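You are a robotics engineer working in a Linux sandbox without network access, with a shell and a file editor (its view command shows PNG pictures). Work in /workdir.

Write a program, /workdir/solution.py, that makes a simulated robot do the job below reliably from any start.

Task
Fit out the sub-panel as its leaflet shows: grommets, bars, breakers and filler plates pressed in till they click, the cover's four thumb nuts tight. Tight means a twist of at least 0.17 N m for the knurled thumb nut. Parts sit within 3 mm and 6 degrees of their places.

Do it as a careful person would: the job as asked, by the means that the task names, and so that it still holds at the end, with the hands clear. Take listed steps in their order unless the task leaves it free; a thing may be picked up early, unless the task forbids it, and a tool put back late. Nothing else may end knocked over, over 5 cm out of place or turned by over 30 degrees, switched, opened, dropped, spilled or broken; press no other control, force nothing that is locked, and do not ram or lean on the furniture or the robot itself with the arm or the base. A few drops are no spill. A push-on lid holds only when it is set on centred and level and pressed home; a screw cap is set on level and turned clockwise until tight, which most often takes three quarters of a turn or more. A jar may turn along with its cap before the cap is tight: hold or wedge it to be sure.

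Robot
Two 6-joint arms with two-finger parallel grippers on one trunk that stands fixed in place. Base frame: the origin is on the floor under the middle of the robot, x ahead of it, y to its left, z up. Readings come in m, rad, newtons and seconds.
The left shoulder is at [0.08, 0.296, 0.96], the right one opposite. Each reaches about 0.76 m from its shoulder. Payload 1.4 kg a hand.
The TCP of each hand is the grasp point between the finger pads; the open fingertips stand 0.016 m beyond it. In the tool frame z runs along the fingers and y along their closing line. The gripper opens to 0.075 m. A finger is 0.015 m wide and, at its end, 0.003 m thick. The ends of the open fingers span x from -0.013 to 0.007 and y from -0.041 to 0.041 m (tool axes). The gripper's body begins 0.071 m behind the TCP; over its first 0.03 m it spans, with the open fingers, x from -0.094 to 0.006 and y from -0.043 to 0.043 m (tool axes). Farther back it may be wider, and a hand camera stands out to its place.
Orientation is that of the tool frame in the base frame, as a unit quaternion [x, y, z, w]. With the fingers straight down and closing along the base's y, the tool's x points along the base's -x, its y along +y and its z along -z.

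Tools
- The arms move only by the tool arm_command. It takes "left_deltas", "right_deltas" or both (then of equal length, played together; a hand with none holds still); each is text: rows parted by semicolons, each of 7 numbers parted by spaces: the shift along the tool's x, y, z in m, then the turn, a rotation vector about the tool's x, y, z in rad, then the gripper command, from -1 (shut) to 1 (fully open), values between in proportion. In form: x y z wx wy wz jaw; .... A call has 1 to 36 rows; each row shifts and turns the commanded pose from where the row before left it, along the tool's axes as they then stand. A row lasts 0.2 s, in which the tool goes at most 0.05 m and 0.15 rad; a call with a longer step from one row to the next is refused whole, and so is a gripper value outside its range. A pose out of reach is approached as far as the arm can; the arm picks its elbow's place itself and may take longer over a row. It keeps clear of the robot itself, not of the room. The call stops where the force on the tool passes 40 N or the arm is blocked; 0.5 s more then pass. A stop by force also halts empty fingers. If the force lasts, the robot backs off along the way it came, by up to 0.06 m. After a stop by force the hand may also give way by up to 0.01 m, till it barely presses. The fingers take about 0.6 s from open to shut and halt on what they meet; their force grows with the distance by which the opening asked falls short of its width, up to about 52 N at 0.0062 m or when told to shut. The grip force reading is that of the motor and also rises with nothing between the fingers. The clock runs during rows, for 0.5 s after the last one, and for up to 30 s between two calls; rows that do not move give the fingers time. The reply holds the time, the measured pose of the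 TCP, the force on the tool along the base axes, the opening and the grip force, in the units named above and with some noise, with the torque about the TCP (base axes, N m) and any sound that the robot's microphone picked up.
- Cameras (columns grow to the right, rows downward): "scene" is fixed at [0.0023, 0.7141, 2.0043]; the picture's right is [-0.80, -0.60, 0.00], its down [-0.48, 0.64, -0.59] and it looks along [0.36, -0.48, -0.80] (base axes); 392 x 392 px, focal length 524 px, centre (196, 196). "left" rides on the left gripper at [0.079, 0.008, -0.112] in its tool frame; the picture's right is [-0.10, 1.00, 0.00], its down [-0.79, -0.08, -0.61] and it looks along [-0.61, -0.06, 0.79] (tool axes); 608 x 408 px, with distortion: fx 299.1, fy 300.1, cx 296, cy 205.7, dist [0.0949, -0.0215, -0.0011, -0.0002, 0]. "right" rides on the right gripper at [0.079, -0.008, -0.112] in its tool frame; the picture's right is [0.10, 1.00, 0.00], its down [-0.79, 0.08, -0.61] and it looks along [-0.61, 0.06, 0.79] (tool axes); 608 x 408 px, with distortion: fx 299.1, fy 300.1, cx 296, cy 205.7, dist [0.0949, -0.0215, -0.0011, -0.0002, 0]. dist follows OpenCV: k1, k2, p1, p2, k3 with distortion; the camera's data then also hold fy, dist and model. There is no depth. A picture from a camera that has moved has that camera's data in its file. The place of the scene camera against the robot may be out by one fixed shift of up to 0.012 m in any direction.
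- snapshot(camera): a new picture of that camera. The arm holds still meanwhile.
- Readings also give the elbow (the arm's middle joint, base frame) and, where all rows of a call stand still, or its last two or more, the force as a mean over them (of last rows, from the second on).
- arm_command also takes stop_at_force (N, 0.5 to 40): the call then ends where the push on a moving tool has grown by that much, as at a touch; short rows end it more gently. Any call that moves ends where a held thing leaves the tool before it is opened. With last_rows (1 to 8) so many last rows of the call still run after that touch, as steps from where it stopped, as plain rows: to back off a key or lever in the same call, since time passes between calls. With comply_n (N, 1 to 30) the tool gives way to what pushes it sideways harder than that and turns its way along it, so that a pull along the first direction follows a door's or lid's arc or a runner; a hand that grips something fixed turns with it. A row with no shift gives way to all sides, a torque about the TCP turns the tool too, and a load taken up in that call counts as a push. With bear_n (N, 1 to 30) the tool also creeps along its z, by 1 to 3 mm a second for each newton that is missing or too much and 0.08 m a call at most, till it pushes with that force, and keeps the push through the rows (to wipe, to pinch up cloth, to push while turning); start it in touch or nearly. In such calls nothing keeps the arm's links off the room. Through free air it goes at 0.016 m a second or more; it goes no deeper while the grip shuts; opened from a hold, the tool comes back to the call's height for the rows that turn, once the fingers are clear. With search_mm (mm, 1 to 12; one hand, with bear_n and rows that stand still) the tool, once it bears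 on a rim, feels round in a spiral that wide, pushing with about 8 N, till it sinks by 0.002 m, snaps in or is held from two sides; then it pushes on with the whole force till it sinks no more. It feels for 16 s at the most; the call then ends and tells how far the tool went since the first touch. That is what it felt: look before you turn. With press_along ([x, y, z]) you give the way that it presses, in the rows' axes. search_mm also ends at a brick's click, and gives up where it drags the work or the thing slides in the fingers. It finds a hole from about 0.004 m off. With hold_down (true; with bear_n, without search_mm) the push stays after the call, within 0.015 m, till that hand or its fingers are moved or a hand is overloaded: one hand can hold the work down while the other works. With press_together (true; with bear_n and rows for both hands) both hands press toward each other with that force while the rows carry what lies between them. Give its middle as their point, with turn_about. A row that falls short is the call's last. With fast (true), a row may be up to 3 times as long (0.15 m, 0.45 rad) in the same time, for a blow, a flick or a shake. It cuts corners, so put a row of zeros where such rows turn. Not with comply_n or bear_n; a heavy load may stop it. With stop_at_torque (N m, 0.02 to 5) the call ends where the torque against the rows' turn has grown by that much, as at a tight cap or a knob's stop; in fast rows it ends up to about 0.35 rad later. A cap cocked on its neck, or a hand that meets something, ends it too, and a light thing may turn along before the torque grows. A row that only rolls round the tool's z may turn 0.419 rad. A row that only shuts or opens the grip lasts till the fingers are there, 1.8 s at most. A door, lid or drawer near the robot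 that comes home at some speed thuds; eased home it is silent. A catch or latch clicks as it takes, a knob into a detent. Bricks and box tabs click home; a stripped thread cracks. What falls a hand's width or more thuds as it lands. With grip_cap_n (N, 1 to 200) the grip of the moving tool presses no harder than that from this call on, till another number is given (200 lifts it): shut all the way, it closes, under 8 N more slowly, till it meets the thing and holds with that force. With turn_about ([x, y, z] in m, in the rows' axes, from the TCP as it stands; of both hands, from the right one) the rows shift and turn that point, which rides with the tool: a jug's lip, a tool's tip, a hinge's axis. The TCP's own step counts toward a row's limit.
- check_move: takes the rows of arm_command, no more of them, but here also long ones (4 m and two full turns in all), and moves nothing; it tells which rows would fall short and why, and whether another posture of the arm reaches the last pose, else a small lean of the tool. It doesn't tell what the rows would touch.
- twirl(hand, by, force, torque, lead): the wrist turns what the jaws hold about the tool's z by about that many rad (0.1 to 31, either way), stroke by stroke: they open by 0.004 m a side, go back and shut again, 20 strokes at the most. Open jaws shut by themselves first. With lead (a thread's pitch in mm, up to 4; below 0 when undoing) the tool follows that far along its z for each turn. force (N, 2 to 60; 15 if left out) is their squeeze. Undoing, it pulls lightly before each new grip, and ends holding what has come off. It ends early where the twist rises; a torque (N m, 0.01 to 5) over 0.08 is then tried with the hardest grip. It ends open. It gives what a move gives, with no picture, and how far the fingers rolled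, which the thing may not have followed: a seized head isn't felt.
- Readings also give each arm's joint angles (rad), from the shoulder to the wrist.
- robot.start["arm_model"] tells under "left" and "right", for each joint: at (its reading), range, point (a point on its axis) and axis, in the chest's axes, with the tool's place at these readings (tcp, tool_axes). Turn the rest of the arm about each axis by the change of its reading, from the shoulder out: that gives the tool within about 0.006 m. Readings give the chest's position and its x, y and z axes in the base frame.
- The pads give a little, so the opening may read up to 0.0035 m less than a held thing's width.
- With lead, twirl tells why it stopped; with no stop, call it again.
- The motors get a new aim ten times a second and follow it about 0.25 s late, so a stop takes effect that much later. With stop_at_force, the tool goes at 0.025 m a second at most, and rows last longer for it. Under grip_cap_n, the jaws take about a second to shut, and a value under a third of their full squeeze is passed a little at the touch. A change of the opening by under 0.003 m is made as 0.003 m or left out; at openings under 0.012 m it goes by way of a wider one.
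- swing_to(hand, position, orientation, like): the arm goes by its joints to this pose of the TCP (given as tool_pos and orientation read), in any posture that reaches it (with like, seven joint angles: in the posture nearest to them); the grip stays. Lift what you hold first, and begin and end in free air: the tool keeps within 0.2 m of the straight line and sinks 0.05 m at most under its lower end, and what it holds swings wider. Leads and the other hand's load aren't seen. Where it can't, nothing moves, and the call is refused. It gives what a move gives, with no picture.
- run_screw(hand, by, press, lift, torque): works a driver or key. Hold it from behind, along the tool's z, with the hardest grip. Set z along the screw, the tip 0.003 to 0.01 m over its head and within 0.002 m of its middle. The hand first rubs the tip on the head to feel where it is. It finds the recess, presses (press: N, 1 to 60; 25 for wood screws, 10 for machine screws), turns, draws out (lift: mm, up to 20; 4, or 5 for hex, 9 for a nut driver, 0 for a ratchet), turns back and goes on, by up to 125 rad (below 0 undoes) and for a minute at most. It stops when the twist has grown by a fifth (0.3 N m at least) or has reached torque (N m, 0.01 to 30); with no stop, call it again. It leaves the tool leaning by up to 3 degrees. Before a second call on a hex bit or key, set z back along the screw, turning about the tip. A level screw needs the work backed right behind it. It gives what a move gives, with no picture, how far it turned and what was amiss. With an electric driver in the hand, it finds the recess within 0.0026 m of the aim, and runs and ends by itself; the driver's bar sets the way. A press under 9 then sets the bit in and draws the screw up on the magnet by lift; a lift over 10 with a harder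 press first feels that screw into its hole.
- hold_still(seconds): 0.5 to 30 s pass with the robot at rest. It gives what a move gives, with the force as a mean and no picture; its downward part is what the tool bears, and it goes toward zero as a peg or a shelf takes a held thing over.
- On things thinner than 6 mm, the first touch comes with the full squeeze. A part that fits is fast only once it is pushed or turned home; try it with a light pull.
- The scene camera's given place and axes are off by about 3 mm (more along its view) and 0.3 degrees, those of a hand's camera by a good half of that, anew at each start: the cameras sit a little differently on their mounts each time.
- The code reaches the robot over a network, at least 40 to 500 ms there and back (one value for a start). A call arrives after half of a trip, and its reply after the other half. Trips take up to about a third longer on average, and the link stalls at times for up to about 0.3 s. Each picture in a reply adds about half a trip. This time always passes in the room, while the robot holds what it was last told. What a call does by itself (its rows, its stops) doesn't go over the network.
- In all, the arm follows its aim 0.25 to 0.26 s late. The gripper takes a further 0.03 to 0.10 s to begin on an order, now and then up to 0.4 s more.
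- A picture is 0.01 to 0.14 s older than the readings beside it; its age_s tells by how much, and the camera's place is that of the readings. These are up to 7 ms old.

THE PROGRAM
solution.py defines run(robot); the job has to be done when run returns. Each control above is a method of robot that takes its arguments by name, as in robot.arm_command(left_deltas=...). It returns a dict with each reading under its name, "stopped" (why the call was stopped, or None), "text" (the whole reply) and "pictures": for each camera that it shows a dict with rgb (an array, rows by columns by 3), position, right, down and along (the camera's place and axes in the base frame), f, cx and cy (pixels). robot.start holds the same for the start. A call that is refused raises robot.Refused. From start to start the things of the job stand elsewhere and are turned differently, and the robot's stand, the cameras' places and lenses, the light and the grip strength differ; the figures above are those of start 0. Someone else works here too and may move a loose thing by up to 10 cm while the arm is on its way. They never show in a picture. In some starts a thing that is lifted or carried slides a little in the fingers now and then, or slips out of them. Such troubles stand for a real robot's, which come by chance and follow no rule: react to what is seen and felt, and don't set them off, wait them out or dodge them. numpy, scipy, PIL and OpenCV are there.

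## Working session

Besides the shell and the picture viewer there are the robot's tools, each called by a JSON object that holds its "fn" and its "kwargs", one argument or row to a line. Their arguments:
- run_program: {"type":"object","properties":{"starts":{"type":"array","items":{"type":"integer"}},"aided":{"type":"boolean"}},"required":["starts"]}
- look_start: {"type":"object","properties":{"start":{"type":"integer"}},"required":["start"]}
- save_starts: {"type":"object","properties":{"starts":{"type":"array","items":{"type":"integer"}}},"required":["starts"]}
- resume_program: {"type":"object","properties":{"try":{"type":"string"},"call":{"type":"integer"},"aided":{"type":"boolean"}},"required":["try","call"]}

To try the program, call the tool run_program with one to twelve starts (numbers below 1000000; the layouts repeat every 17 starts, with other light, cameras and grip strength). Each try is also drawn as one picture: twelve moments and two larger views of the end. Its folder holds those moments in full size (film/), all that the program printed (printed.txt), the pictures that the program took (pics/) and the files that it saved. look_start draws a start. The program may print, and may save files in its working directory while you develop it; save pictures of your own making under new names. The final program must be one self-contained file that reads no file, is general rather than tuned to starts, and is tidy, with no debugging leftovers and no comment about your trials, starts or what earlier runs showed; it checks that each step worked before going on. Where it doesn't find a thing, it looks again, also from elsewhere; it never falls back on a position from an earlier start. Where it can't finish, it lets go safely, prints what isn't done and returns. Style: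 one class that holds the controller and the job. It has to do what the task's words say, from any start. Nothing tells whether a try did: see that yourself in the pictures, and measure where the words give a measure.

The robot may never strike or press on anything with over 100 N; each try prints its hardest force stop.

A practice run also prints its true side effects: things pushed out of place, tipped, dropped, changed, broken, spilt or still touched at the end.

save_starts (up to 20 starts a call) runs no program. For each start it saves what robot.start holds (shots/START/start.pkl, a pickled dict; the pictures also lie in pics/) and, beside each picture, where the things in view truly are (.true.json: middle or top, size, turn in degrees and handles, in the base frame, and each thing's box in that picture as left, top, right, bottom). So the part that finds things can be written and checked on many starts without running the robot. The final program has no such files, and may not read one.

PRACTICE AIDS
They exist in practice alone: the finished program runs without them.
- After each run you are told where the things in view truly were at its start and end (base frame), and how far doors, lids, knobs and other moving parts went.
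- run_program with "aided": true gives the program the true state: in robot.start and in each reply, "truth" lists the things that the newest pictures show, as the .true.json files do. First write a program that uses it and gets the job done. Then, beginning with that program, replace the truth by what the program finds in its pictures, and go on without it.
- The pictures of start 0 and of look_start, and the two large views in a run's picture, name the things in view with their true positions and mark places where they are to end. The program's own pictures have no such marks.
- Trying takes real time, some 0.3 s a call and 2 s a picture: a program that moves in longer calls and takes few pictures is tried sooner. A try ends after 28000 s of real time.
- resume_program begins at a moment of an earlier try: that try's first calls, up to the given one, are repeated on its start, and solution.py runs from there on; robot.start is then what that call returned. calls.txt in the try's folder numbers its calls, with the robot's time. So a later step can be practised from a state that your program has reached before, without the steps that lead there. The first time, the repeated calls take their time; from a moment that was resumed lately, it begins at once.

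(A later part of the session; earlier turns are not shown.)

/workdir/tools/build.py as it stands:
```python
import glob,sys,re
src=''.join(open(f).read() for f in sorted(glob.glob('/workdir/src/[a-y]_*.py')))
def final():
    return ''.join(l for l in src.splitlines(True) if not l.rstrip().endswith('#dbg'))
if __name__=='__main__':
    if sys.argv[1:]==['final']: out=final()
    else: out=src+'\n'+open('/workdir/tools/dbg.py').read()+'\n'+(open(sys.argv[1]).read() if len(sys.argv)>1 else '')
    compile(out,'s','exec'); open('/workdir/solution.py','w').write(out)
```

```bash
cd /workdir; cat src/e_job.py src/f_motion.py
```

```text
# ---------------------------------------------------------------- the controller and the job

# An arm's reading errors: its base (shift, turn), its joints' zeros, its camera's mount (shift, turn).
ERROR_MEAN = np.r_[0, 0, 0, 0, -0.016, 0, 0, 0.01, 0.015, -0.017, np.zeros(8)]
ERROR_SPREAD = np.r_[[0.002] * 3, 0.006, 0.008, 0.003, 0.015, 0.012, 0.015, 0.05, 0.04, 0.04, [0.002] * 3, [0.004] * 3]
BACKLASH = 0.0022
SPRINGS = np.array([80, 80, 80, 10, 10, 10])
STICTION = np.array([3.3, 13.5, 4.5, 5, 5.5, 4]) / 1000
FLEX = 0.075
TIGHT = 0.26
SWAY = 3.5
FULL_OPENING = 0.075
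SURVEY = [(0, 0.16, 1.0, 0), (0, 0.3, 1.02, 10), (5, 0.36, 1.04, 25), (-20, 0.34, 1.04, 25), (-22, 0.2, 1.0, 3)]
NUDGES = 0.0013 * np.array([(0, 0), (1, 0), (-1, 0), (0, 1), (0, -1), (2, 1), (-2, -1), (-2, 1), (2, -1)])
ATTITUDES = Rotation.random(700, random_state=0).as_rotvec()


class Setback(Exception):
    """A step did not go as planned."""


class NoWay(Setback):
    """No part is known that could be brought to its seat."""


class NoRoom(Setback):
    """No clear way leads to a posture; the arm has not moved."""


class Job:
    def __init__(self, robot):
        self.robot, self.reading = robot, robot.start
        self.hands = [self.new_hand(name, side) for name, side in (('left', 1), ('right', -1))]
        self.panel, self.sightings, self.parts, self.bounds, self.area, self.meetings = None, [], [], [], None, None
        self.clicked, self.random, self.mishaps, self.lost = False, np.random.default_rng(0), 0, None
        self.doubts, self.failures = [], []

    # ------------------------------------------------------------ readings and calibration

    def new_hand(self, name, side):
        arm = arm_geometry(self.reading['arm_model'][name], np.array([0, 0, 0.96]))
        hand = NS(name=name, side=side, arm=arm, errors=ERROR_MEAN.copy(), play=0.0, q=None, jaw=1.0, held=None,
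                  grip=None, wood=None, astray=False, bias=np.zeros(6), strain=np.zeros(6), mount_fits=[])
        self.read(hand)
        hand.aim = hand.q.copy()
        hand.mount = inv(forward(arm, hand.q)) @ develop(self.reading['pictures'][name]).read
        return hand

    def read(self, hand):
        """The joints' readings are coarse: sharpen them with the reading of the tool's pose."""
        r, arm = {key[len(hand.name) + 1:]: v for key, v in self.reading.items() if key.startswith(hand.name)}, hand.arm
        q = (np.array(r['joint angles'])[JOINTS] - arm.zero) * arm.sign
        back = inv(forward(arm, q))
        weight = 1 / np.repeat([1.2e-4, 1e-3], 3)
        J = twist(back @ forward(arm, q + 1e-4 * np.eye(6))).T * 1e4 * weight[:, None]
        miss = twist(back @ frame(r['tool_pos'], Rotation.from_quat(r['orientation']).as_rotvec())) * weight
        q += np.linalg.solve(J.T @ J + np.eye(6) / 4e-4 ** 2, J.T @ miss)
        if hand.q is not None:
            hand.play = np.clip(hand.play + hand.q[0] - q[0], -BACKLASH, BACKLASH)
        hand.q, hand.width, hand.force, hand.moment = q, r['width'], np.array(r['force']), np.array(r['moment'])

    @staticmethod
    def base_of(hand, errors):
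        return hand.arm.shifts[0] @ untwist(errors[:6]) @ inv(hand.arm.shifts[0])

    def tool(self, hand, q=None, play=None, errors=None):
        """Where the tool truly is at these readings."""
        q, errors = hand.q - hand.strain if q is None else q, hand.errors if errors is None else errors
        play = np.multiply.outer(hand.play if play is None else play, np.eye(6)[0])
        return self.base_of(hand, errors) @ forward(hand.arm, q + errors[6:12] + sag(hand.arm, q) + play)

    def joints(self, hand, T):
        """The readings at which the tool truly is at T."""
        q = inverse(hand.arm, inv(self.base_of(hand, hand.errors)) @ T)
        return q - hand.errors[6:12] - sag(hand.arm, q)

    def other(self, hand):
        return self.hands[hand is self.hands[0]]

    @staticmethod
    def limbs(hand, q=None):
        frames = link_frames(hand.arm, hand.q if q is None else q)
        return [(model, frames[joint]) for joint, model in LIMBS.items()]

    def arm_shapes(self, hand, q=None):
        return self.limbs(hand, q) + hand_shapes(hand.width, self.tool(hand, q))

    def camera_mount(self, hand, errors=None):
        return hand.mount @ untwist((hand.errors if errors is None else errors)[12:])

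    def view_of(self, hand, picture):
        view = develop(picture)
        view.hand, view.play, view.width = hand, hand.play, hand.width
        view.q = inverse(hand.arm, view.read @ inv(hand.mount)) - hand.strain
        back = inv(self.locate(view).pose)
        robot = [(model, back @ T) for model, T in self.limbs(hand) + self.arm_shapes(self.other(hand)) + [(TRUNK, np.eye(4))]]
        robot += hand_shapes(hand.width, inv(self.camera_mount(hand)), PALM)
        hit = cast([(TABLE, back @ frame((0, 0, TABLE_Z)))] + robot, rays_at(view, coarse_pixels(view)))
        blocked = (hit.thing > 0).reshape(-1, len(range(0, view.size[0], COARSE))).astype(np.uint8)
        view.whole = view.valid
        view.valid = view.whole & (cv2.dilate(cv2.resize(blocked, view.size), np.ones((9, 9))) == 0)
        return view

    def locate(self, view):
        view.pose = self.tool(view.hand, view.q, view.play) @ self.camera_mount(view.hand)
        return view

    def sight_panel(self, view, found):
        """Keep a fit of the panel for the calibration; a little is allowed for what the arm's model lacks."""
        loose = np.linalg.inv(found.info + stiffness(1, 1)) + np.linalg.inv(stiffness(4e-4, 0.0015))
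        self.sightings.append(NS(hand=view.hand, q=view.q, play=view.play, back=inv(found.T),
                                 root=np.linalg.cholesky(np.linalg.inv(loose)).T))

    def calibrate(self):
        """Fit the panel's place and both arms' reading errors to all sightings of the panel."""
        stacks = [[np.array([getattr(s, key) for s in self.sightings if s.hand is hand])
                   for key in ('q', 'play', 'back', 'root')] for hand in self.hands]

        def place(x):
            return frame((x[0], x[1], TABLE_Z + PANEL_HEIGHT / 1000), (0, 0, x[2]))

        def misses(x):
            errors = x[3:].reshape(2, -1)
            out = [((errors - ERROR_MEAN) / ERROR_SPREAD).ravel()]
            for hand, e, (q, play, back, root) in zip(self.hands, errors, stacks):
                out += [m.root @ twist(m.back @ inv(self.camera_mount(hand, e))) for m in hand.mount_fits]
                if len(q):
                    seen = inv(self.tool(hand, q, play, e) @ self.camera_mount(hand, e)) @ place(x)
                    out.append(np.einsum('nij,nj->ni', root, twist(back @ seen)).ravel())
            return np.concatenate(out)

        start = np.r_[twist(self.panel)[[0, 1, 5]], self.hands[0].errors, self.hands[1].errors]
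        x = settle_fit(misses, start, len(start) - 3)
        self.panel = place(x)
        self.hands[0].errors, self.hands[1].errors = x[3:].reshape(2, -1)
        self.misses = misses(x)  #dbg

    def fit_mount(self, view):
        """The open fingers in a picture tell how the camera sits on the hand."""
        hand = view.hand
        pair = shape([solid('hand', put(T, s.pts) * 1000, step=2)
                      for model, T in hand_shapes(view.width)[:2] for s in model.solids[:2]])
        lower = NS(**{**vars(view), 'valid': view.whole & (np.arange(view.size[1]) < view.centre[1] + 90)[:, None]})
        found = fit(lower, pair, inv(hand.mount), prior=stiffness(0.02, 0.004), reaches=(5, 3, 2))
        if found and found.score > 0.4:
            loose = np.linalg.inv(found.info + stiffness(0.02, 0.004)) + np.linalg.inv(stiffness(4e-4, 0.002))
            hand.mount_fits.append(NS(back=inv(found.T), root=np.linalg.cholesky(np.linalg.inv(loose)).T))

    # ------------------------------------------------------------ finding the panel

    def spot_panel(self, view):
        """Search one view for the panel, by its colours and then by its edges."""
        view.suits = rate_paints(view)
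        explain(view, [(TABLE, frame((0, 0, TABLE_Z)))])
        trials = grid(np.arange(0.25, 0.76, 0.025), np.arange(-0.4, 0.41, 0.025), np.radians(np.arange(-150, -29, 12)))
        poses = flat_poses(trials, TABLE_Z + PANEL_HEIGHT / 1000)
        gain = np.concatenate([gains(view, PANEL_DOTS, some)[0] for some in np.array_split(poses, 50)])
        T = inv(view.pose) @ poses[gain.argmax()]
        for span, count, blur in (((0.045, 0.045, 0.21), (17, 17, 11), 2.5), ((0.008, 0.008, 0.04), (7, 7, 7), 1.5)):
            poses = T @ flat_poses(grid(*[np.linspace(-1, 1, n) for n in count]) * span, 0)
            T = poses[edge_gains(view, outline(view, PANEL, T), poses, blur).argmax()]
        found = seek(view, PANEL, T, (), stiffness(0.008, 0.035))
        return found if found and found.score > 0.52 and found.count > 400 else None

    # ------------------------------------------------------------ moving

    def hear(self, reply):
        self.reading = reply
        self.clicked |= 'snap' in reply.get('heard', '')
        for hand in self.hands:
            self.read(hand)
        odd = {k: v for k, v in self.reading.items() if not k.startswith(('left_', 'right_', 'chest', 'left joints', 'right joints', 'stops so')) and k not in ('time', 'text', 'pictures', 'truth') and v}  #dbg
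        if odd: log('   reply:', odd.get('stopped', '')[:70], odd.get('heard', ''), [k for k in odd if not k.startswith(('stopped', 'heard'))] or '')  #dbg

    def command(self, hand, rows, **options):
        text = ';'.join(' '.join(f'{v:.6f}' for v in (*row, hand.jaw)) for row in rows)
        self.hear(self.robot.arm_command(**{hand.name + '_deltas': text}, **options))
        short = [text for key, text in self.reading.items() if 'out of reach' in key]
        if self.reading['stopped'] or short:
            for each in self.hands if self.reading['stopped'] else [hand]:
                each.aim, each.astray, each.strain = each.q + each.bias, True, np.zeros(6)
            raise Setback(self.reading['stopped'] or short[0])

    def send(self, hand, aims, **options):
        """Command a list of postures, one a row unless that is too long a step."""
        aims = np.vstack([hand.aim, np.clip(aims, *(hand.arm.limits + (0.02, -0.02)).T)])
        while (rows := self.rows(hand, aims, 0.048, 0.146)).max() > 1:
            aims = np.vstack([aims[0], *(np.linspace(a, b, 2 + int(n))[1:] for a, b, n in zip(aims, aims[1:], rows))])
        for i in range(1, len(aims), 36):
            poses = forward(hand.arm, np.vstack([hand.aim, aims[i:i + 36]]))
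            self.command(hand, twist(inv(poses[:-1]) @ poses[1:]), **options)
            hand.aim = aims[i:i + 36][-1]
            self.check_hold(hand)

    @staticmethod
    def rows(hand, postures, shift, turn):
        """How many rows of this size it takes from each posture to the next."""
        poses = forward(hand.arm, postures)
        moves = twist(inv(poses[:-1]) @ poses[1:])
        return np.maximum(norm(moves[:, :3]) / shift, norm(moves[:, 3:]) / turn)

    def glide(self, hand, postures, step=0.04, **options):
        """Aim through these postures, easing in and out; after a long way, give the links time to catch up."""
        knots = np.vstack([hand.aim, postures])
        fine = np.vstack([np.linspace(a, b, 12, endpoint=False) for a, b in zip(knots, knots[1:])] + [knots[-1]])
        swing = np.abs(np.diff(fine[:, :3], axis=0)).max(1)
        rows = np.r_[0, np.cumsum(np.maximum(self.rows(hand, fine, step, min(0.13, 5 * step)), swing / 0.11) + 1e-9)]
        count = int(np.ceil(rows[-1])) + (2 if rows[-1] > 1 else 0)
        pace = np.minimum(np.minimum(np.arange(count), np.arange(count)[::-1]) + 0.7, 2.2)
        times = np.cumsum(np.r_[pace, np.zeros(min(5, int(swing.sum() / 0.1)))]) / pace.sum() * rows[-1]
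        self.send(hand, np.array([np.interp(times, rows, column) for column in fine.T]).T, **options)

    def set_jaw(self, hand, width, **options):
        hand.jaw = float(np.clip(2 * width / FULL_OPENING - 1, -1, 1))
        self.send(hand, [hand.aim], **options)

    def snapshot(self, hand):
        return self.view_of(hand, self.robot.snapshot(camera=hand.name)['pictures'][hand.name])

    def rates(self, hand, q, point=(0, 0, 0)):
        """Shift of a point of the tool, and its turn, per turn of each joint (base axes)."""
        F = link_frames(hand.arm, q)
        axes = np.array([F[j][:3, AXES[j]] for j in range(6)])
        return np.c_[np.cross(axes, put(F[6], point) - np.array([T[:3, 3] for T in F[:6]])), axes].T

    def friction(self, hand, q):
        """How far each joint's aim has to lead before it moves."""
        return STICTION * (1, 2 * norm(forward(hand.arm, q)[:2, 3] - hand.arm.links[0, :2]), 1, 1, 1, 1)

    def move(self, hand, postures, step=0.04, free=True, **options):
        """Bring the readings along these postures, allowing for the joints' friction; in free air, learn their sag."""
        knots = np.vstack([hand.q - hand.strain, postures])
        way, friction = np.tanh(np.diff(knots, axis=0) / 0.0015), self.friction(hand, knots[-1])
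        hand.strain = np.zeros(6)
        self.glide(hand, knots + hand.bias + friction * np.vstack([way[:1], way]), step, **options)
        if norm(hand.force) > 18:
            self.send(hand, [hand.q + hand.bias / 2])
            raise Setback('the hand has met something')
        if free and norm(hand.force) < 11:
            lag = hand.aim - hand.q
            hand.bias += 0.5 * (lag - friction * way[-1] - hand.bias) * (np.abs(knots[-1] - knots[-2]) > 0.0015)
            hand.bias = hand.bias.clip(lag - friction - 0.004, lag + friction + 0.004).clip(-0.035, 0.035)

    def slide(self, hand, T, step=0.012, free=True):
        """Take the tool to T in a straight line."""
        here = self.tool(hand)
        way = twist(inv(here) @ T)
        shares = np.linspace(0, 1, 2 + int(norm(way[:3]) / 0.02 + norm(way[3:]) / 0.1))[1:, None]
        self.move(hand, self.joints(hand, here @ untwist(shares * way)), step, free)

    def miss(self, hand, T, point=PAD):
        return put(self.tool(hand), point) - put(T, point)

    def correct(self, hand, T, point, spare=0.002, free=True):
        """One step toward T that leaves small errors of height and turn alone, since chasing them only adds jitter."""
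        here, miss = self.tool(hand), self.miss(hand, T, point)
        turn, pivot = twist(T @ inv(here))[3:], put(here, point)
        shift = miss.clip(-spare, spare) * UP - miss
        self.slide(hand, frame(pivot + shift, turn - turn.clip(-0.008, 0.008)) @ frame(-pivot) @ here, 0.006, free)

    def settle(self, hand, T, within=0.001, point=PAD, tries=8, spare=0.002):
        """Correct till a point of the tool is where it should be; gives how far it stays off."""
        trace = []  #dbg
        for _ in range(tries):
            miss = self.miss(hand, T, point)
            trace.append(f'{norm(miss[:2]) * 1000:.1f}/{miss[Z] * 1000:.0f}')  #dbg
            if norm(miss[:2]) < within and abs(miss[Z]) < spare:
                break
            self.correct(hand, T, point, spare / 2)
        log('   settle', *trace, (self.miss(hand, T, point) * 1000).round(1))  #dbg
        return norm(self.miss(hand, T, point))

    def press(self, hand, T, forces, point):
        """Push with these forces, one a row, at a point of the tool that is kept over its place at T."""
        q = self.joints(hand, lifted(T, self.miss(hand, T, point)[Z]))
        push = forces @ self.rates(hand, q, point)[:3] / SPRINGS
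        self.send(hand, q + hand.bias + (1 + FLEX) * push + self.friction(hand, q) * np.tanh(push / 0.004))
        hand.strain = FLEX * push[-1]

    def way_out(self, hand, T):
        """Poses on the roomiest straight way from T: where the hand first comes clear of things, and a little farther."""
        angles, lengths = np.radians(np.arange(-80, 81, 16)), np.arange(0.005, 0.1, 0.005)
        ways = np.vstack([UP, np.c_[np.sin(angles), 0 * angles, -np.cos(angles)] @ T[:3, :3].T])
        tools = frame(ways[:, None] * lengths[:, None]) @ T
        postures = self.joints(hand, tools.reshape(-1, 4, 4))
        room = self.room_along(hand, postures).clip(max=0.009)
        room = np.minimum(room, (slack(hand.arm, postures) - 0.03) / 3).reshape(len(ways), -1)
        ends = (room >= room.max(1, keepdims=True) - 0.001).argmax(1)
        merit = [np.r_[r[:end + 1], np.full(8, r[end])][:8].mean() + r[:end + 1].min() / 2 - 0.02 * lengths[end] for r, end in zip(room, ends)]
        k = np.argmax(merit + (0.03 if hand.held else 0.0008) * ways[:, Z] - 0.0008 * ways @ T[:3, Z])
        farther = ends[k] + np.cumprod(room[k, ends[k] + 1:ends[k] + 4] > room[k, ends[k]] - 0.002).sum()
        return tools[k, ends[k]], tools[k, farther]

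    def raised(self, hand, T, height):
        """The posture at a height over T, or as high as the arm can go there."""
        postures = self.joints(hand, lifted(T, np.linspace(height, 0, 9)))
        return postures[np.minimum(slack(hand.arm, postures), 0.03).argmax()]

    def withdraw(self, hand):
        if hand.astray:
            self.regain(hand)
        self.slide(hand, self.way_out(hand, self.tool(hand))[1])

    def reach(self, hand, T, within=0.005):
        """Bring the hand in among the parts; False if it does not get there."""
        near, far = self.way_out(hand, T)
        if norm(self.miss(hand, far)) > 0.03:
            self.travel(hand, self.joints(hand, far))
        for _ in range(2):
            self.slide(hand, near)
            if self.settle(hand, near, 0.0015) < within:
                self.slide(hand, T)
                return self.settle(hand, T, 0.0013, tries=4) < within
            self.regain(hand, 0.003)
        return False

    def regain(self, hand, rise=0.0):
        """After a halt the commanded pose is not known exactly: command one outright."""
        T = lifted(forward(hand.arm, hand.q + hand.bias), rise)
        if slack(hand.arm, inverse(hand.arm, T)) < 0.02:
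            T = forward(hand.arm, hand.q + 0.1 * (self.home(hand) - hand.q))
        try:
            self.hear(self.robot.swing_to(hand=hand.name, position=T[:3, 3].tolist(), like=self.reading[hand.name + '_joint angles'],
                                          orientation=Rotation.from_matrix(T[:3, :3]).as_quat().tolist()))
        except self.robot.Refused as refusal:
            log('   regain refused', refusal)  #dbg
            return
        hand.astray = bool(self.reading['stopped'])
        hand.aim = hand.q + hand.bias if hand.astray else inverse(hand.arm, T)
        log('   regain', ((hand.aim - hand.q) * 1000).round(), self.reading['stopped'])  #dbg

    @staticmethod
    def limb_room(hand, postures, things):
        frames = link_frames(hand.arm, postures)
        return gaps(things, np.concatenate([put(frames[j], pts) for j, pts in LIMB_POINTS.items()], -2), 0.07).min(-1) - 0.038

    def arm_room(self, hand, postures, things, widths):
        """The room between an arm and some things. The robot goes by its readings to keep clear of its own trunk."""
        room = np.minimum(hand_room(things, self.tool(hand, postures), widths), self.limb_room(hand, postures, things))
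        return np.minimum(room, hand_room([(TRUNK, np.eye(4))], forward(hand.arm, postures + hand.bias), widths) - 0.002)

    def room_along(self, hand, postures):
        """The room that the arm and what it holds have at each posture."""
        tools, things = self.tool(hand, postures), self.obstacles(hand.held) + self.arm_shapes(self.other(hand))
        room = self.arm_room(hand, postures, things, max(hand.width, (hand.jaw + 1) / 2 * FULL_OPENING))
        if hand.held:
            room = np.minimum(room, gaps(things, put(tools @ inv(hand.grip.tool), hand.held.kind.skin)).min(-1))
        bulk = gaps([(BULK, self.tool(self.other(hand)))], put(tools, BULK_POINTS), 0.1).min(-1) - 0.06
        return np.minimum(room, np.maximum(bulk, bulk / 10 + 0.004))

    def ways(self, hand, start, goal):
        """Lists of postures that lead from a start to a goal, the simplest first."""
        rise, home = np.array([0, -0.12, 0, 0.12, 0, 0]), self.home(hand)
        for via in ([], [np.r_[goal[0], home[1:]]], [home]):
            for a, b in ((0, 0), (1, 1), (2, 1), (1, 2), (2, 2), (3, 3), (4, 4)):
                yield [start + a * rise, *via, goal + b * rise, goal]
        for spread in np.linspace(0.1, 0.5, 40):
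            shares = self.random.uniform(0, 0.6, (2, 6))
            yield [*(start, goal) + shares * (home - (start, goal)) + self.random.normal(0, spread / 2, (2, 6)), goal]

    def best_way(self, hand, start, goal):
        """The simplest way that is clear, by how much it is so, and whether it at least touches nothing."""
        ends, best = np.minimum(self.room_along(hand, np.array([start, goal])), 0.016), NS(margin=-1)
        for count, way in enumerate(self.ways(hand, start, goal)):
            knots = np.vstack([start, np.clip(way, *(hand.arm.limits + (0.03, -0.03)).T)])
            path = between(knots, 0.03)
            need = np.min([0.13 * np.abs(path - q).max(1) + 0.8 * end - 0.001 for q, end in zip((start, goal), ends)], 0).clip(max=0.013)
            room = np.minimum(self.room_along(hand, path), (slack(hand.arm, path) + 0.1) / 5)
            if (room - need).min() > best.margin:
                best = NS(margin=(room - need).min(), postures=knots[1:][norm(np.diff(knots, axis=0)) > 0],
                          clear=bool((room - need.clip(max=0.002)).min() > -0.001))
            if best.margin > -0.0001 * max(0, count - 20):
                break
        log(f'   travel {hand.name} way {count} room {best.margin * 1000:.0f} ends', (ends * 1000).round())  #dbg
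        return best

    def escape(self, hand, q):
        """Postures that wind from a tight spot up into the open: a tree of small steps grows where it is roomy, high and new."""
        pads, steps, parents, uses = self.tool(hand, q[None]) @ frame(PAD), np.zeros((1, 6)), np.array([-1]), np.zeros(1)
        postures, rooms, scale = q[None], self.room_along(hand, q[None]), np.repeat([0.004, 0.03], 3)
        for _ in range(120):
            heights = pads[:, Z, 3] - TABLE_Z
            if ((heights > 0.14) & (rooms > 0.012)).any():
                way = [np.argmax((heights > 0.14) & (rooms > 0.012))]
                while parents[way[0]] >= 0:
                    way.insert(0, parents[way[0]])
                log(f'   escape {len(way)} of {len(pads)} room {rooms[way[1:]].min(initial=1) * 1000:.1f}')  #dbg
                return np.vstack([q, (postures[way[:-1]] + postures[way[1:]]) / 2])
            cells = np.unique(np.round(twist(pads @ inv(pads[0])) / scale / 4), axis=0, return_inverse=True)[1].ravel()
            odds = np.exp(25 * heights + 250 * rooms.clip(max=0.013)) / np.bincount(cells)[cells] / (1 + uses) ** 2
            stems = self.random.choice(len(pads), 150, p=odds / odds.sum())
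            np.add.at(uses, stems, 0.2)
            tries = (0.8 * steps[stems] + self.random.normal(0, 0.8, (150, 6))).clip(-2, 2)
            tried = self.joints(hand, pads[stems] @ untwist(tries * scale) @ frame(-PAD))
            room = np.minimum(self.room_along(hand, tried), (slack(hand.arm, tried) - 0.02) / 3)
            good = room > np.minimum(rooms[stems] - 0.0002, 0.003)
            good &= room > min(rooms[0], 0.003) - 0.0006
            pads, steps, parents, uses, postures, rooms = (np.concatenate([old, new[good]]) for old, new in zip(
                (pads, steps, parents, uses, postures, rooms), (self.tool(hand, tried) @ frame(PAD), tries, stems, 0 * room, tried, room)))
        raise NoRoom('there is no clear way')

    def travel(self, hand, goal):
        """Go to a posture by the simplest way that is clear."""
        if hand.astray:
            self.regain(hand)
        if self.room_along(hand, hand.q[None])[0] < 0.005:
            self.withdraw(hand)
        if self.room_along(hand, goal[None])[0] < -0.002:
            raise NoRoom('there is no room for the hand')
        way = self.best_way(hand, hand.q, goal)
        legs = [(way.postures, 0.04)] * way.clear
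        if way.margin < -0.007 or not way.clear:
            with suppress(NoRoom):
                out, back = self.escape(hand, hand.q), self.escape(hand, goal)
                way = self.best_way(hand, out[-1], back[-1])
                legs = [(out[1:], 0.008), (way.postures, 0.04), (back[-2::-1], 0.008)] if way.clear else legs
        if not legs:
            raise NoRoom('there is no clear way')
        for postures, step in legs:
            if len(postures):
                self.move(hand, postures, step)

    def home(self, hand):
        return self.joints(hand, aimed((0.2, 0.38 * hand.side, 1.0), 0.5 * hand.side, 0))

    def rest(self, hand):
        if np.abs(hand.q - self.home(hand)).max() > 0.1:
            self.travel(hand, self.home(hand))
```

```bash
cd /workdir; cat tools/h7.py | head -60; cat tools/ed.py; cat tools/full.py; cat tools/sg; cat tools/r; sed -n 1,200p tools/dev.py
```

```text
from h6 import *
def painted(model,which): return NS(**{**vars(model),'solids':[NS(**{**vars(s),'paint':-1}) if which=='all' or which=='metal' and s.paint==PAINT['metal'] else s for s in model.solids]})
def variant2(on):
    s=src[i:j]; o=src[src.index('def outline'):i]
    if on:
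        o=o.replace("step=step[keep], uv","step=step[keep], vague=(paint[2:] < 0).any(0)[keep], uv")
        s=s.replace("np.abs(slope[..., 0]))","np.where(marks.vague[:, None], norm(slope), np.abs(slope[..., 0])))")
    exec(o+s,G)
if __name__=='__main__':
  variant2(1)
  A=[v for v in pickle.load(open('/workdir/data/held.pkl','rb')) if v.tag=='held']
  for k in eval(sys.argv[1]):
    V=[opened(v) for v in A if k in v.name][-45:]
    for which in ('none','metal','all'):
        if which=='metal' and k not in('nut','bar'): continue
        S=[]
        for v in V:
            M=painted(KINDS[v.name].model,which); T0,others,tool=problem(v); f=seek(v,M,T0,others,stiffness((0.007,0.0004,0.007),(0.01,0.25,0.01),tool@frame(PAD)))
            g=seek(v,M,T0,others,stiffness((0.0015,0.0004,0.0015),(0.01,0.012,0.01),tool@frame(PAD)))
            if f and g: S.append([f.score,*shift(v,f,tool),g.score,*shift(v,g,tool)])
        S=np.array(S); q=lambda c,r=1:np.quantile(S[:,c],(.05,.5,.95)).round(r)
        print(k,which,len(S),'tight score',q(4,2),'across',q(5),'| free gain',np.quantile(S[:,0]-S[:,4],(.5,.9,1)).round(2),'along',q(2),'pitch',q(3,0),flush=True)
    for v in V: v.log=v.rgb=None
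import glob
def path(k): return sorted(glob.glob(f'/workdir/src/{k}*.py'))[0]
def sub(k,a,b,n=1):
    f=path(k); s=open(f).read(); assert a in s,(f,a); open(f,'w').write(s.replace(a,b,n))
def cut(k,a,b,new):
    f=path(k); s=open(f).read(); i=s.index(a); j=s.index(b,i+1) if b else len(s); open(f,'w').write(s[:i]+new+s[j:])
import traceback
def trial(*a):
    try: trial_(*a)
    except Exception: log('CRASH',traceback.format_exc()); print('crash')
    import resource; log('mem',resource.getrusage(0).ru_maxrss//1000,'cpu',_time.process_time())
def trial_(robot,tasks,J=None):
    if J is None: J=Job(Recorder(robot)); J.survey()
    bad=[]
    for i in tasks:
        tk=LEAFLET[i]
        checkpoint(J,'task %d'%i)
        t=_time.process_time(); ok=J.do(tk); log('RESULT',i,tk.kind.name,tk.place,ok,'tries',J.mishaps+1,'cpu %.0f'%(_time.process_time()-t))
        if not ok:
            bad.append(i)
            if len(bad)>1 or i==12: break
            try:
                J.recover()
                if J.holder(): J.put_down(J.holder())
            except Setback: break
    J.clear_away()
    checkpoint(J,'end'); print('undone',bad)

def run(robot): trial(robot,range(19))
#!/usr/bin/env python3
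# sg RUN task[,task..] | from to : compact log
import sys,glob,re
f=glob.glob(f'/workdir/runs/{sys.argv[1]}*/log.txt')[0]
L=[(int(m[1]),m[2]) for l in open(f) if (m:=re.match(r'\[(\d+) \d+\] (.*)',l))]
if len(sys.argv)>3: spans=[(int(sys.argv[2]),int(sys.argv[3]))]
else:
    spans=[]
    for t in sys.argv[2].split(','):
        i=next(i for i,(n,s) in enumerate(L) if s.endswith('task '+t) and 'CHECK' in s)
        j=next((n for n,s in L[i:] if s.startswith('RESULT')),L[-1][0]); spans.append((L[i][0]+(t!='0')*0,j))
for a,b in spans:
    out=[];view=''
    for n,s in L:
        if not a<=n<=b: continue
        s=re.sub(r'\s+',' ',s.strip()).replace('[ ','[').replace(' ]',']')
        w=s.split()[0]
        if w=='view': view=s.split()[1]; continue
        if w in('settle','panel','held','local','recheck','wiggled','identify','CHECKPOINT','stroke','nut','twist','regain','reply:','offered','RESULT') or w=='thrust' and 'False' in s: continue
        if w=='travel':
            r=int(s.split('room')[1].split()[0])
            if r<-3: out.append(f'T{r}')
            continue
        if w=='closed':
            x=s.split(); 
            if abs(float(x[1])-float(x[3])+1.2)>3: out.append(f'closed {x[1]}/{x[3]}')
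            continue
        if w=='down': s='dn '+s.split('|')[-2].strip()
        s=s.replace(' breaker','').replace('depth ','d').replace('value ','v').replace('then ','>').replace('thumb ','')
        s=re.sub(r'\[0?(-?0?\.\d{1,3})\d* (-?)0?(\.\d{1,3})\d* [\d.]+\]',r'(\1 \2\3)',s)
        if w=='SEARCH': s='SEARCH '+s.split()[1]
        if w=='thrust': s='click'+s.split()[1]
        if w=='FORGET': s='FORGET'+s[6:]+' v'+view
        if w in('pick','SETBACK','FAILED','hand','stand','ASIDE','PUSH'): s=f'\n{n} '+s
        out.append(s[:125])
    lines=' | '.join(out).replace(' | \n','\n').split('\n'); key=lambda l:re.sub(r'[-\d.]+','',l); prev=None;k=0
    for l in lines+['']:
        if key(l)==prev and l: k+=1; continue
        if k: print(f'    ... {k} more alike')
        k=0; prev=key(l)
        if l: print(l[:420])
#!/bin/bash
# run a script from stdin with dev imported
cd /workdir/tools; f=/workdir/tools/_tmp$$.py; (echo "from dev import *"; cat) > $f; python3 $f "$@"; rm $f
import pickle, glob, sys, time
import build,os
open('/tmp/all.py','w').write(build.src); exec(compile(build.src,'/tmp/all.py','exec'))
np.set_printoptions(suppress=True,linewidth=200)
def log(*a):
    if os.environ.get('V'): print(*a)
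def draw(v, items, scale=2, crop=None, gamma=1):
    im = cv2.resize((255*(v.rgb/255.)**gamma).astype(np.uint8), None, fx=scale, fy=scale, interpolation=cv2.INTER_CUBIC)
    for uv, col in items:
        for p in uv: cv2.circle(im, tuple(int(x) for x in np.round(((p + 0.5) * scale - 0.5) * 8)), 6, col, -1, cv2.LINE_AA, 3)
    if crop is not None: 
        c=[int(max(0,x)*scale) for x in crop]; im = im[c[1]:c[3], c[0]:c[2]]
    return np.ascontiguousarray(cv2.rotate(im, cv2.ROTATE_180)[..., ::-1])
def sheet(ims,cols,out='/tmp/m.png',labels=None):
    H=max(i.shape[0] for i in ims);W=max(i.shape[1] for i in ims)
    ims=[cv2.copyMakeBorder(i,0,H-i.shape[0],0,W-i.shape[1],0) for i in ims]
    for i,l in zip(ims,labels or []): cv2.putText(i,str(l),(3,13),0,0.42,(0,255,255),1)
    while len(ims)%cols: ims.append(np.zeros_like(ims[0]))
    cv2.imwrite(out,np.vstack([np.hstack(ims[i:i+cols]) for i in range(0,len(ims),cols)]))
def tcp(last,h): return frame(last[h+'_tool_pos'],Rotation.from_quat(last[h+'_orientation']).as_rotvec())
def records(run,pics=False):
    out=[]; f=open(f'/workdir/runs/{run}/rec.pkl','rb')
    while True:
        try: out.append(pickle.load(f))
        except (EOFError,pickle.UnpicklingError): break
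    if pics:
        files={c:sorted(glob.glob(f'/workdir/runs/{run}/pics/*_{c}.png'),key=lambda f:int(f.split('/')[-1].split('_')[0])) for c in('left','right','scene')}
        for i,r in enumerate(out):
            for c,p in r[2].get('pictures',{}).items():
                p['file']=files[c].pop(0)
                if pics==True or i==0: load(p)
    return out
def load(p):
    if 'rgb' not in p: p['rgb']=cv2.imread(p['file'])[...,::-1]
    return p
def topmap(J,hi=(),k=420):
    im=np.full((int(0.62*k),int(1.3*k),3),(150,180,200),np.uint8); px=lambda P:np.c_[(0.62-P[:,1])*k,(0.8-P[:,0])*k]
    for m,T in J.scene()[1:]:
        for s in sorted(m.solids,key=lambda s:put(T,s.pts)[:,2].max()):
            cv2.fillConvexPoly(im,cv2.convexHull((px(put(T,s.pts))*8).astype(np.int32)),list(PAINTS.values())[s.paint][::-1],cv2.LINE_AA,3)
    for P in hi: cv2.circle(im,tuple(px(P[None])[0].astype(int)),5,(255,0,255),-1)
    for h in J.hands: cv2.circle(im,tuple(px(np.array([[0.06,0.3*h.side]]))[0].astype(int)),int(0.67*k),(0,0,0),1)
    return im
def keep(*a): pass
def checkpoint(*a): pass
def kept(run):
    out=[]; f=open(glob.glob(f'/workdir/runs/{run}*/views.pkl')[0],'rb')
    while True:
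        try: out.append(NS(**pickle.load(f)))
        except (EOFError,pickle.UnpicklingError): return out
def opened(v):
    if v.rgb.ndim<3:
        v.rgb=cv2.imdecode(v.rgb,1); H,W=v.rgb.shape[:2]; v.size=np.array([W,H]); v.log=np.log(cv2.GaussianBlur(v.rgb.astype(np.float32),(0,0),0.8)+20)
        v.valid,v.whole=[np.unpackbits(a)[:H*W].reshape(H,W)>0 for a in(v.valid,v.whole)]
    return v
def overlay(v,scale=1,crop=None,gamma=0.7,marks=True):
    opened(v); b=inv(v.pose); things=[(PANEL,b@v.panel)]+[(KINDS[n].model,b@T) for n,T in v.parts]; hs=[x for n,T,w,_ in v.hands for x in hand_shapes(w,b@T,PALM)]
    items=[(outline(v,m,T,[t for t in things if t[1] is not T]+hs).uv[::2 if scale<2 else 1],(0,255,0) if m is PANEL else (255,0,255)) for m,T in things] if marks else []
    return draw(v,items,scale,crop,gamma)
def state(run,call):
    G=globals()
    if 'restore' not in G:
        s=open('/workdir/tools/dbg.py').read(); exec(s[s.index('import io as _io'):].replace('def checkpoint','def _cp'),G); G['_pickle']=pickle; G['_n']=[0,0]
    return restore(None,open(glob.glob(f'/workdir/runs/{run}*/state_{call}.txt')[0]).read())
def states(run): return sorted(int(f.split('_')[-1][:-4]) for f in glob.glob(f'/workdir/runs/{run}*/state_*.txt'))
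```

```bash
cd /workdir; tools/sg 042_start59 3 | cut -c1-330 | head -40; ls runs/042_start59 | head -20; ls runs/042_start59/film | head
```

```text
167 pick neutral bar left d0 v0.98 >seat ease 0.99 (.338 .218) | seat left d0 v0.99
177 SETBACK the white seat stopped in row 16 (left hand): the held thing left the tool; the commanded pose is now the measur | FORGET neutral bar (.335 .22) v29 | SEARCH 3 | SEARCH 8
203 SETBACK the white seat no neutral bar within reach | SEARCH 12 | found ground bar (.593 .475) 0.81 12724 | found filler plate (.295 .34) 0.67 9735 | found filler plate (.361 .334) 0.66 8128 | found neutral bar (.696 .069) 0.43 1408
231 SETBACK the white seat no neutral bar within reach | SEARCH 12 | found ground bar (.593 .475) 0.75 13401 | found filler plate (.295 .341) 0.67 11001 | SEARCH 8 | found filler plate (.362 .335) 0.64 4823
281 SETBACK the white seat no neutral bar within reach | SEARCH 12 | found cover (.429 -.411) 0.61 146615 | found 30 A (.452 .278) 0.57 35566 | found 20 A (.309 .437) 0.64 24587 | found 20 A (.412 .462) 0.65 16177 | found 15 A (.571 .359) 0.62 13762 | found 15 A (.598 .239) 0.66 13606 | found 20 A (.451 .383) 0.61 11611 | found 
331 SETBACK the white seat no neutral bar within reach | SEARCH 12 | found cover (.43 -.411) 0.63 234381 | found 30 A (.451 .279) 0.63 68552 | found 15 A (.571 .359) 0.61 22175 | found 20 A (.309 .436) 0.73 17941 | found 20 A (.45 .382) 0.48 17031 | found 15 A (.475 .183) 0.60 12697 | found 15 A (.598 .239) 0.66 7205 | found 20 
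384 SETBACK the white seat no neutral bar within reach | SEARCH 12 | found cover (.43 -.411) 0.59 227038 | found 20 A (.309 .437) 0.71 46607 | found 20 A (.451 .382) 0.60 40001 | found 20 A (.412 .46) 0.65 18975 | found ground bar (.594 .475) 0.77 21379 | found filler plate (.361 .335) 0.65 11056 | found filler plate (.297 .341)
438 SETBACK the white seat no neutral bar within reach
438 pick ground bar left d1 v0.40 >hand over ease 0.74 (.594 .475)
calls.txt
film
film.png
log.txt
pics
printed.txt
rec.pkl
solution.py
state_1013.txt
state_1172.txt
state_1183.txt
state_125.txt
state_1340.txt
state_1349.txt
state_1351.txt
state_1371.txt
state_1373.txt
state_1375.txt
state_1396.txt
state_1398.txt
00_0s.png
01_62s.png
02_165s.png
03_262s.png
04_419s.png
05_688s.png
06_1094s.png
07_1389s.png
08_1717s.png
09_2117s.png
```

```bash
cd /workdir; awk -F'[][ ]' '$2>=160 && $2<=186' runs/042_start59/log.txt | cut -c1-170; cat tools/show.py
```

```text
[163 339]    down 8 -0.1 -0.9 0.8 | -0.0 -1.6 1.5 |
[164 346]    wiggled [-0.  -1.   1.4]
[165 351]    reply:  snap 
[165 351]    thrust 14 [-0.1 -0.7 -0. ] [ 0.4 -0.2 -0.2] True
[167 354] RESULT 2 grommet hole 3 True tries 1 cpu 2
[167 354] CHECKPOINT 167 task 3
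[167 354] pick neutral bar left depth 0 value 0.98 then seat ease 0.99 [0.338 0.218 0.751]
[167 354]    travel right way 1 room 6 ends [16. 16.]
[168 374]    travel left way 0 room 6 ends [16. 16.]
[170 380]    view 28 inspect
[170 380]    recheck 30 A breaker 0.46 237/1368 [ 1.2 -0.5  0.8] [ 0.  1. -8.]
[170 380]    recheck neutral bar 0.66 211/832 [-0.1  0.1 -0. ] [-0.  0. -6.]
[170 380]    identify neutral bar [   0. -689.]
[170 380]    travel left way 0 room 6 ends [16. 16.]
[172 383]    settle 0.6/-1 [ 0.6  0.1 -1.4]
[173 385]    settle 0.5/-1 [ 0.3  0.4 -0.7]
[174 386]    closed 9.8 of 10.6 50.9
[176 387]    view 29 held
[176 387]    held 0.68 100 [-0.1 -0.2  0.  -1.   1.1 -3.1]
[176 387] seat left depth 0 value 0.99
[176 387] CHECKPOINT 176 brought
[176 387]    travel left way 4 room 2 ends [16. 16.]
[177 392]    reply: stopped in row 16 (left hand): the held thing left the tool; the comma  
[177 392] SETBACK the white seat stopped in row 16 (left hand): the held thing left the tool; the commanded pose is now the measured one
[178 392]    regain [ -1. -16.  -0.  -4.  -2.   4.] None
[178 392] FORGET neutral bar [0.335 0.22  0.774]
[179 393]    regain [-2.  5. -6.  4. -1.  1.] None
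[179 393] SEARCH 3 [0.40395043 0.04324484 0.83622614] ['neutral bar']
[179 393]    travel left way 0 room 6 ends [16. 16.]
[181 398]    panel 0.64 1366 [ 0.6  0.9  0.3  3.5 -1.9  2.3] [ 0.4  0.5  0.2  1.8 -1.   1.9]
[181 398]    view 30 search
[181 398]    travel left way 0 room 6 ends [16. 16.]
[183 401]    panel 0.64 889 [ 1.  -0.7  0.1  2.1  1.5  0.4] [ 0.5 -0.5  0.1  1.9  1.5  0.4]
[183 401]    view 31 search
[183 401]    travel left way 0 room 6 ends [16. 16.]
[185 406]    panel 0.62 753 [ 0.2 -0.3 -0.1 -0.3 -0.   0.6] [ 0.1 -0.1 -0.1 -0.2  0.   0.5]
[185 406]    view 32 search
[185 406] SEARCH 8 None ['neutral bar']
[185 406]    travel left way 0 room 6 ends [16. 16.]
# show.py run '[view numbers]' scale cols [crop half-size w,h] [marks]
from dev import *
V=kept(sys.argv[1]); idx=eval(sys.argv[2]); sc=float(sys.argv[3]); w,h=eval(sys.argv[5])[:2] if len(sys.argv)>5 else (304,204); c=(eval(sys.argv[5])+(0,0))[2:4] if len(sys.argv)>5 else (0,0)
idx=[i for i,v in enumerate(V) if v.tag in idx.split(',')] if isinstance(idx,str) else list(idx)
sheet([overlay(V[i],sc,(304-c[0]-w,204-c[1]-h,304-c[0]+w,204-c[1]+h),marks=len(sys.argv)<7) for i in idx],int(sys.argv[4]),labels=[f'{i} {V[i].tag}' for i in idx])
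```

```bash
cd /workdir/tools; python3 show.py 042_start59 '[29,30,31,32]' 1 2 '(304,204)' no; cat ../runs/042_start59/printed.txt | tail -30 | cut -c1-300
```

```text
undone [3, 15]
```

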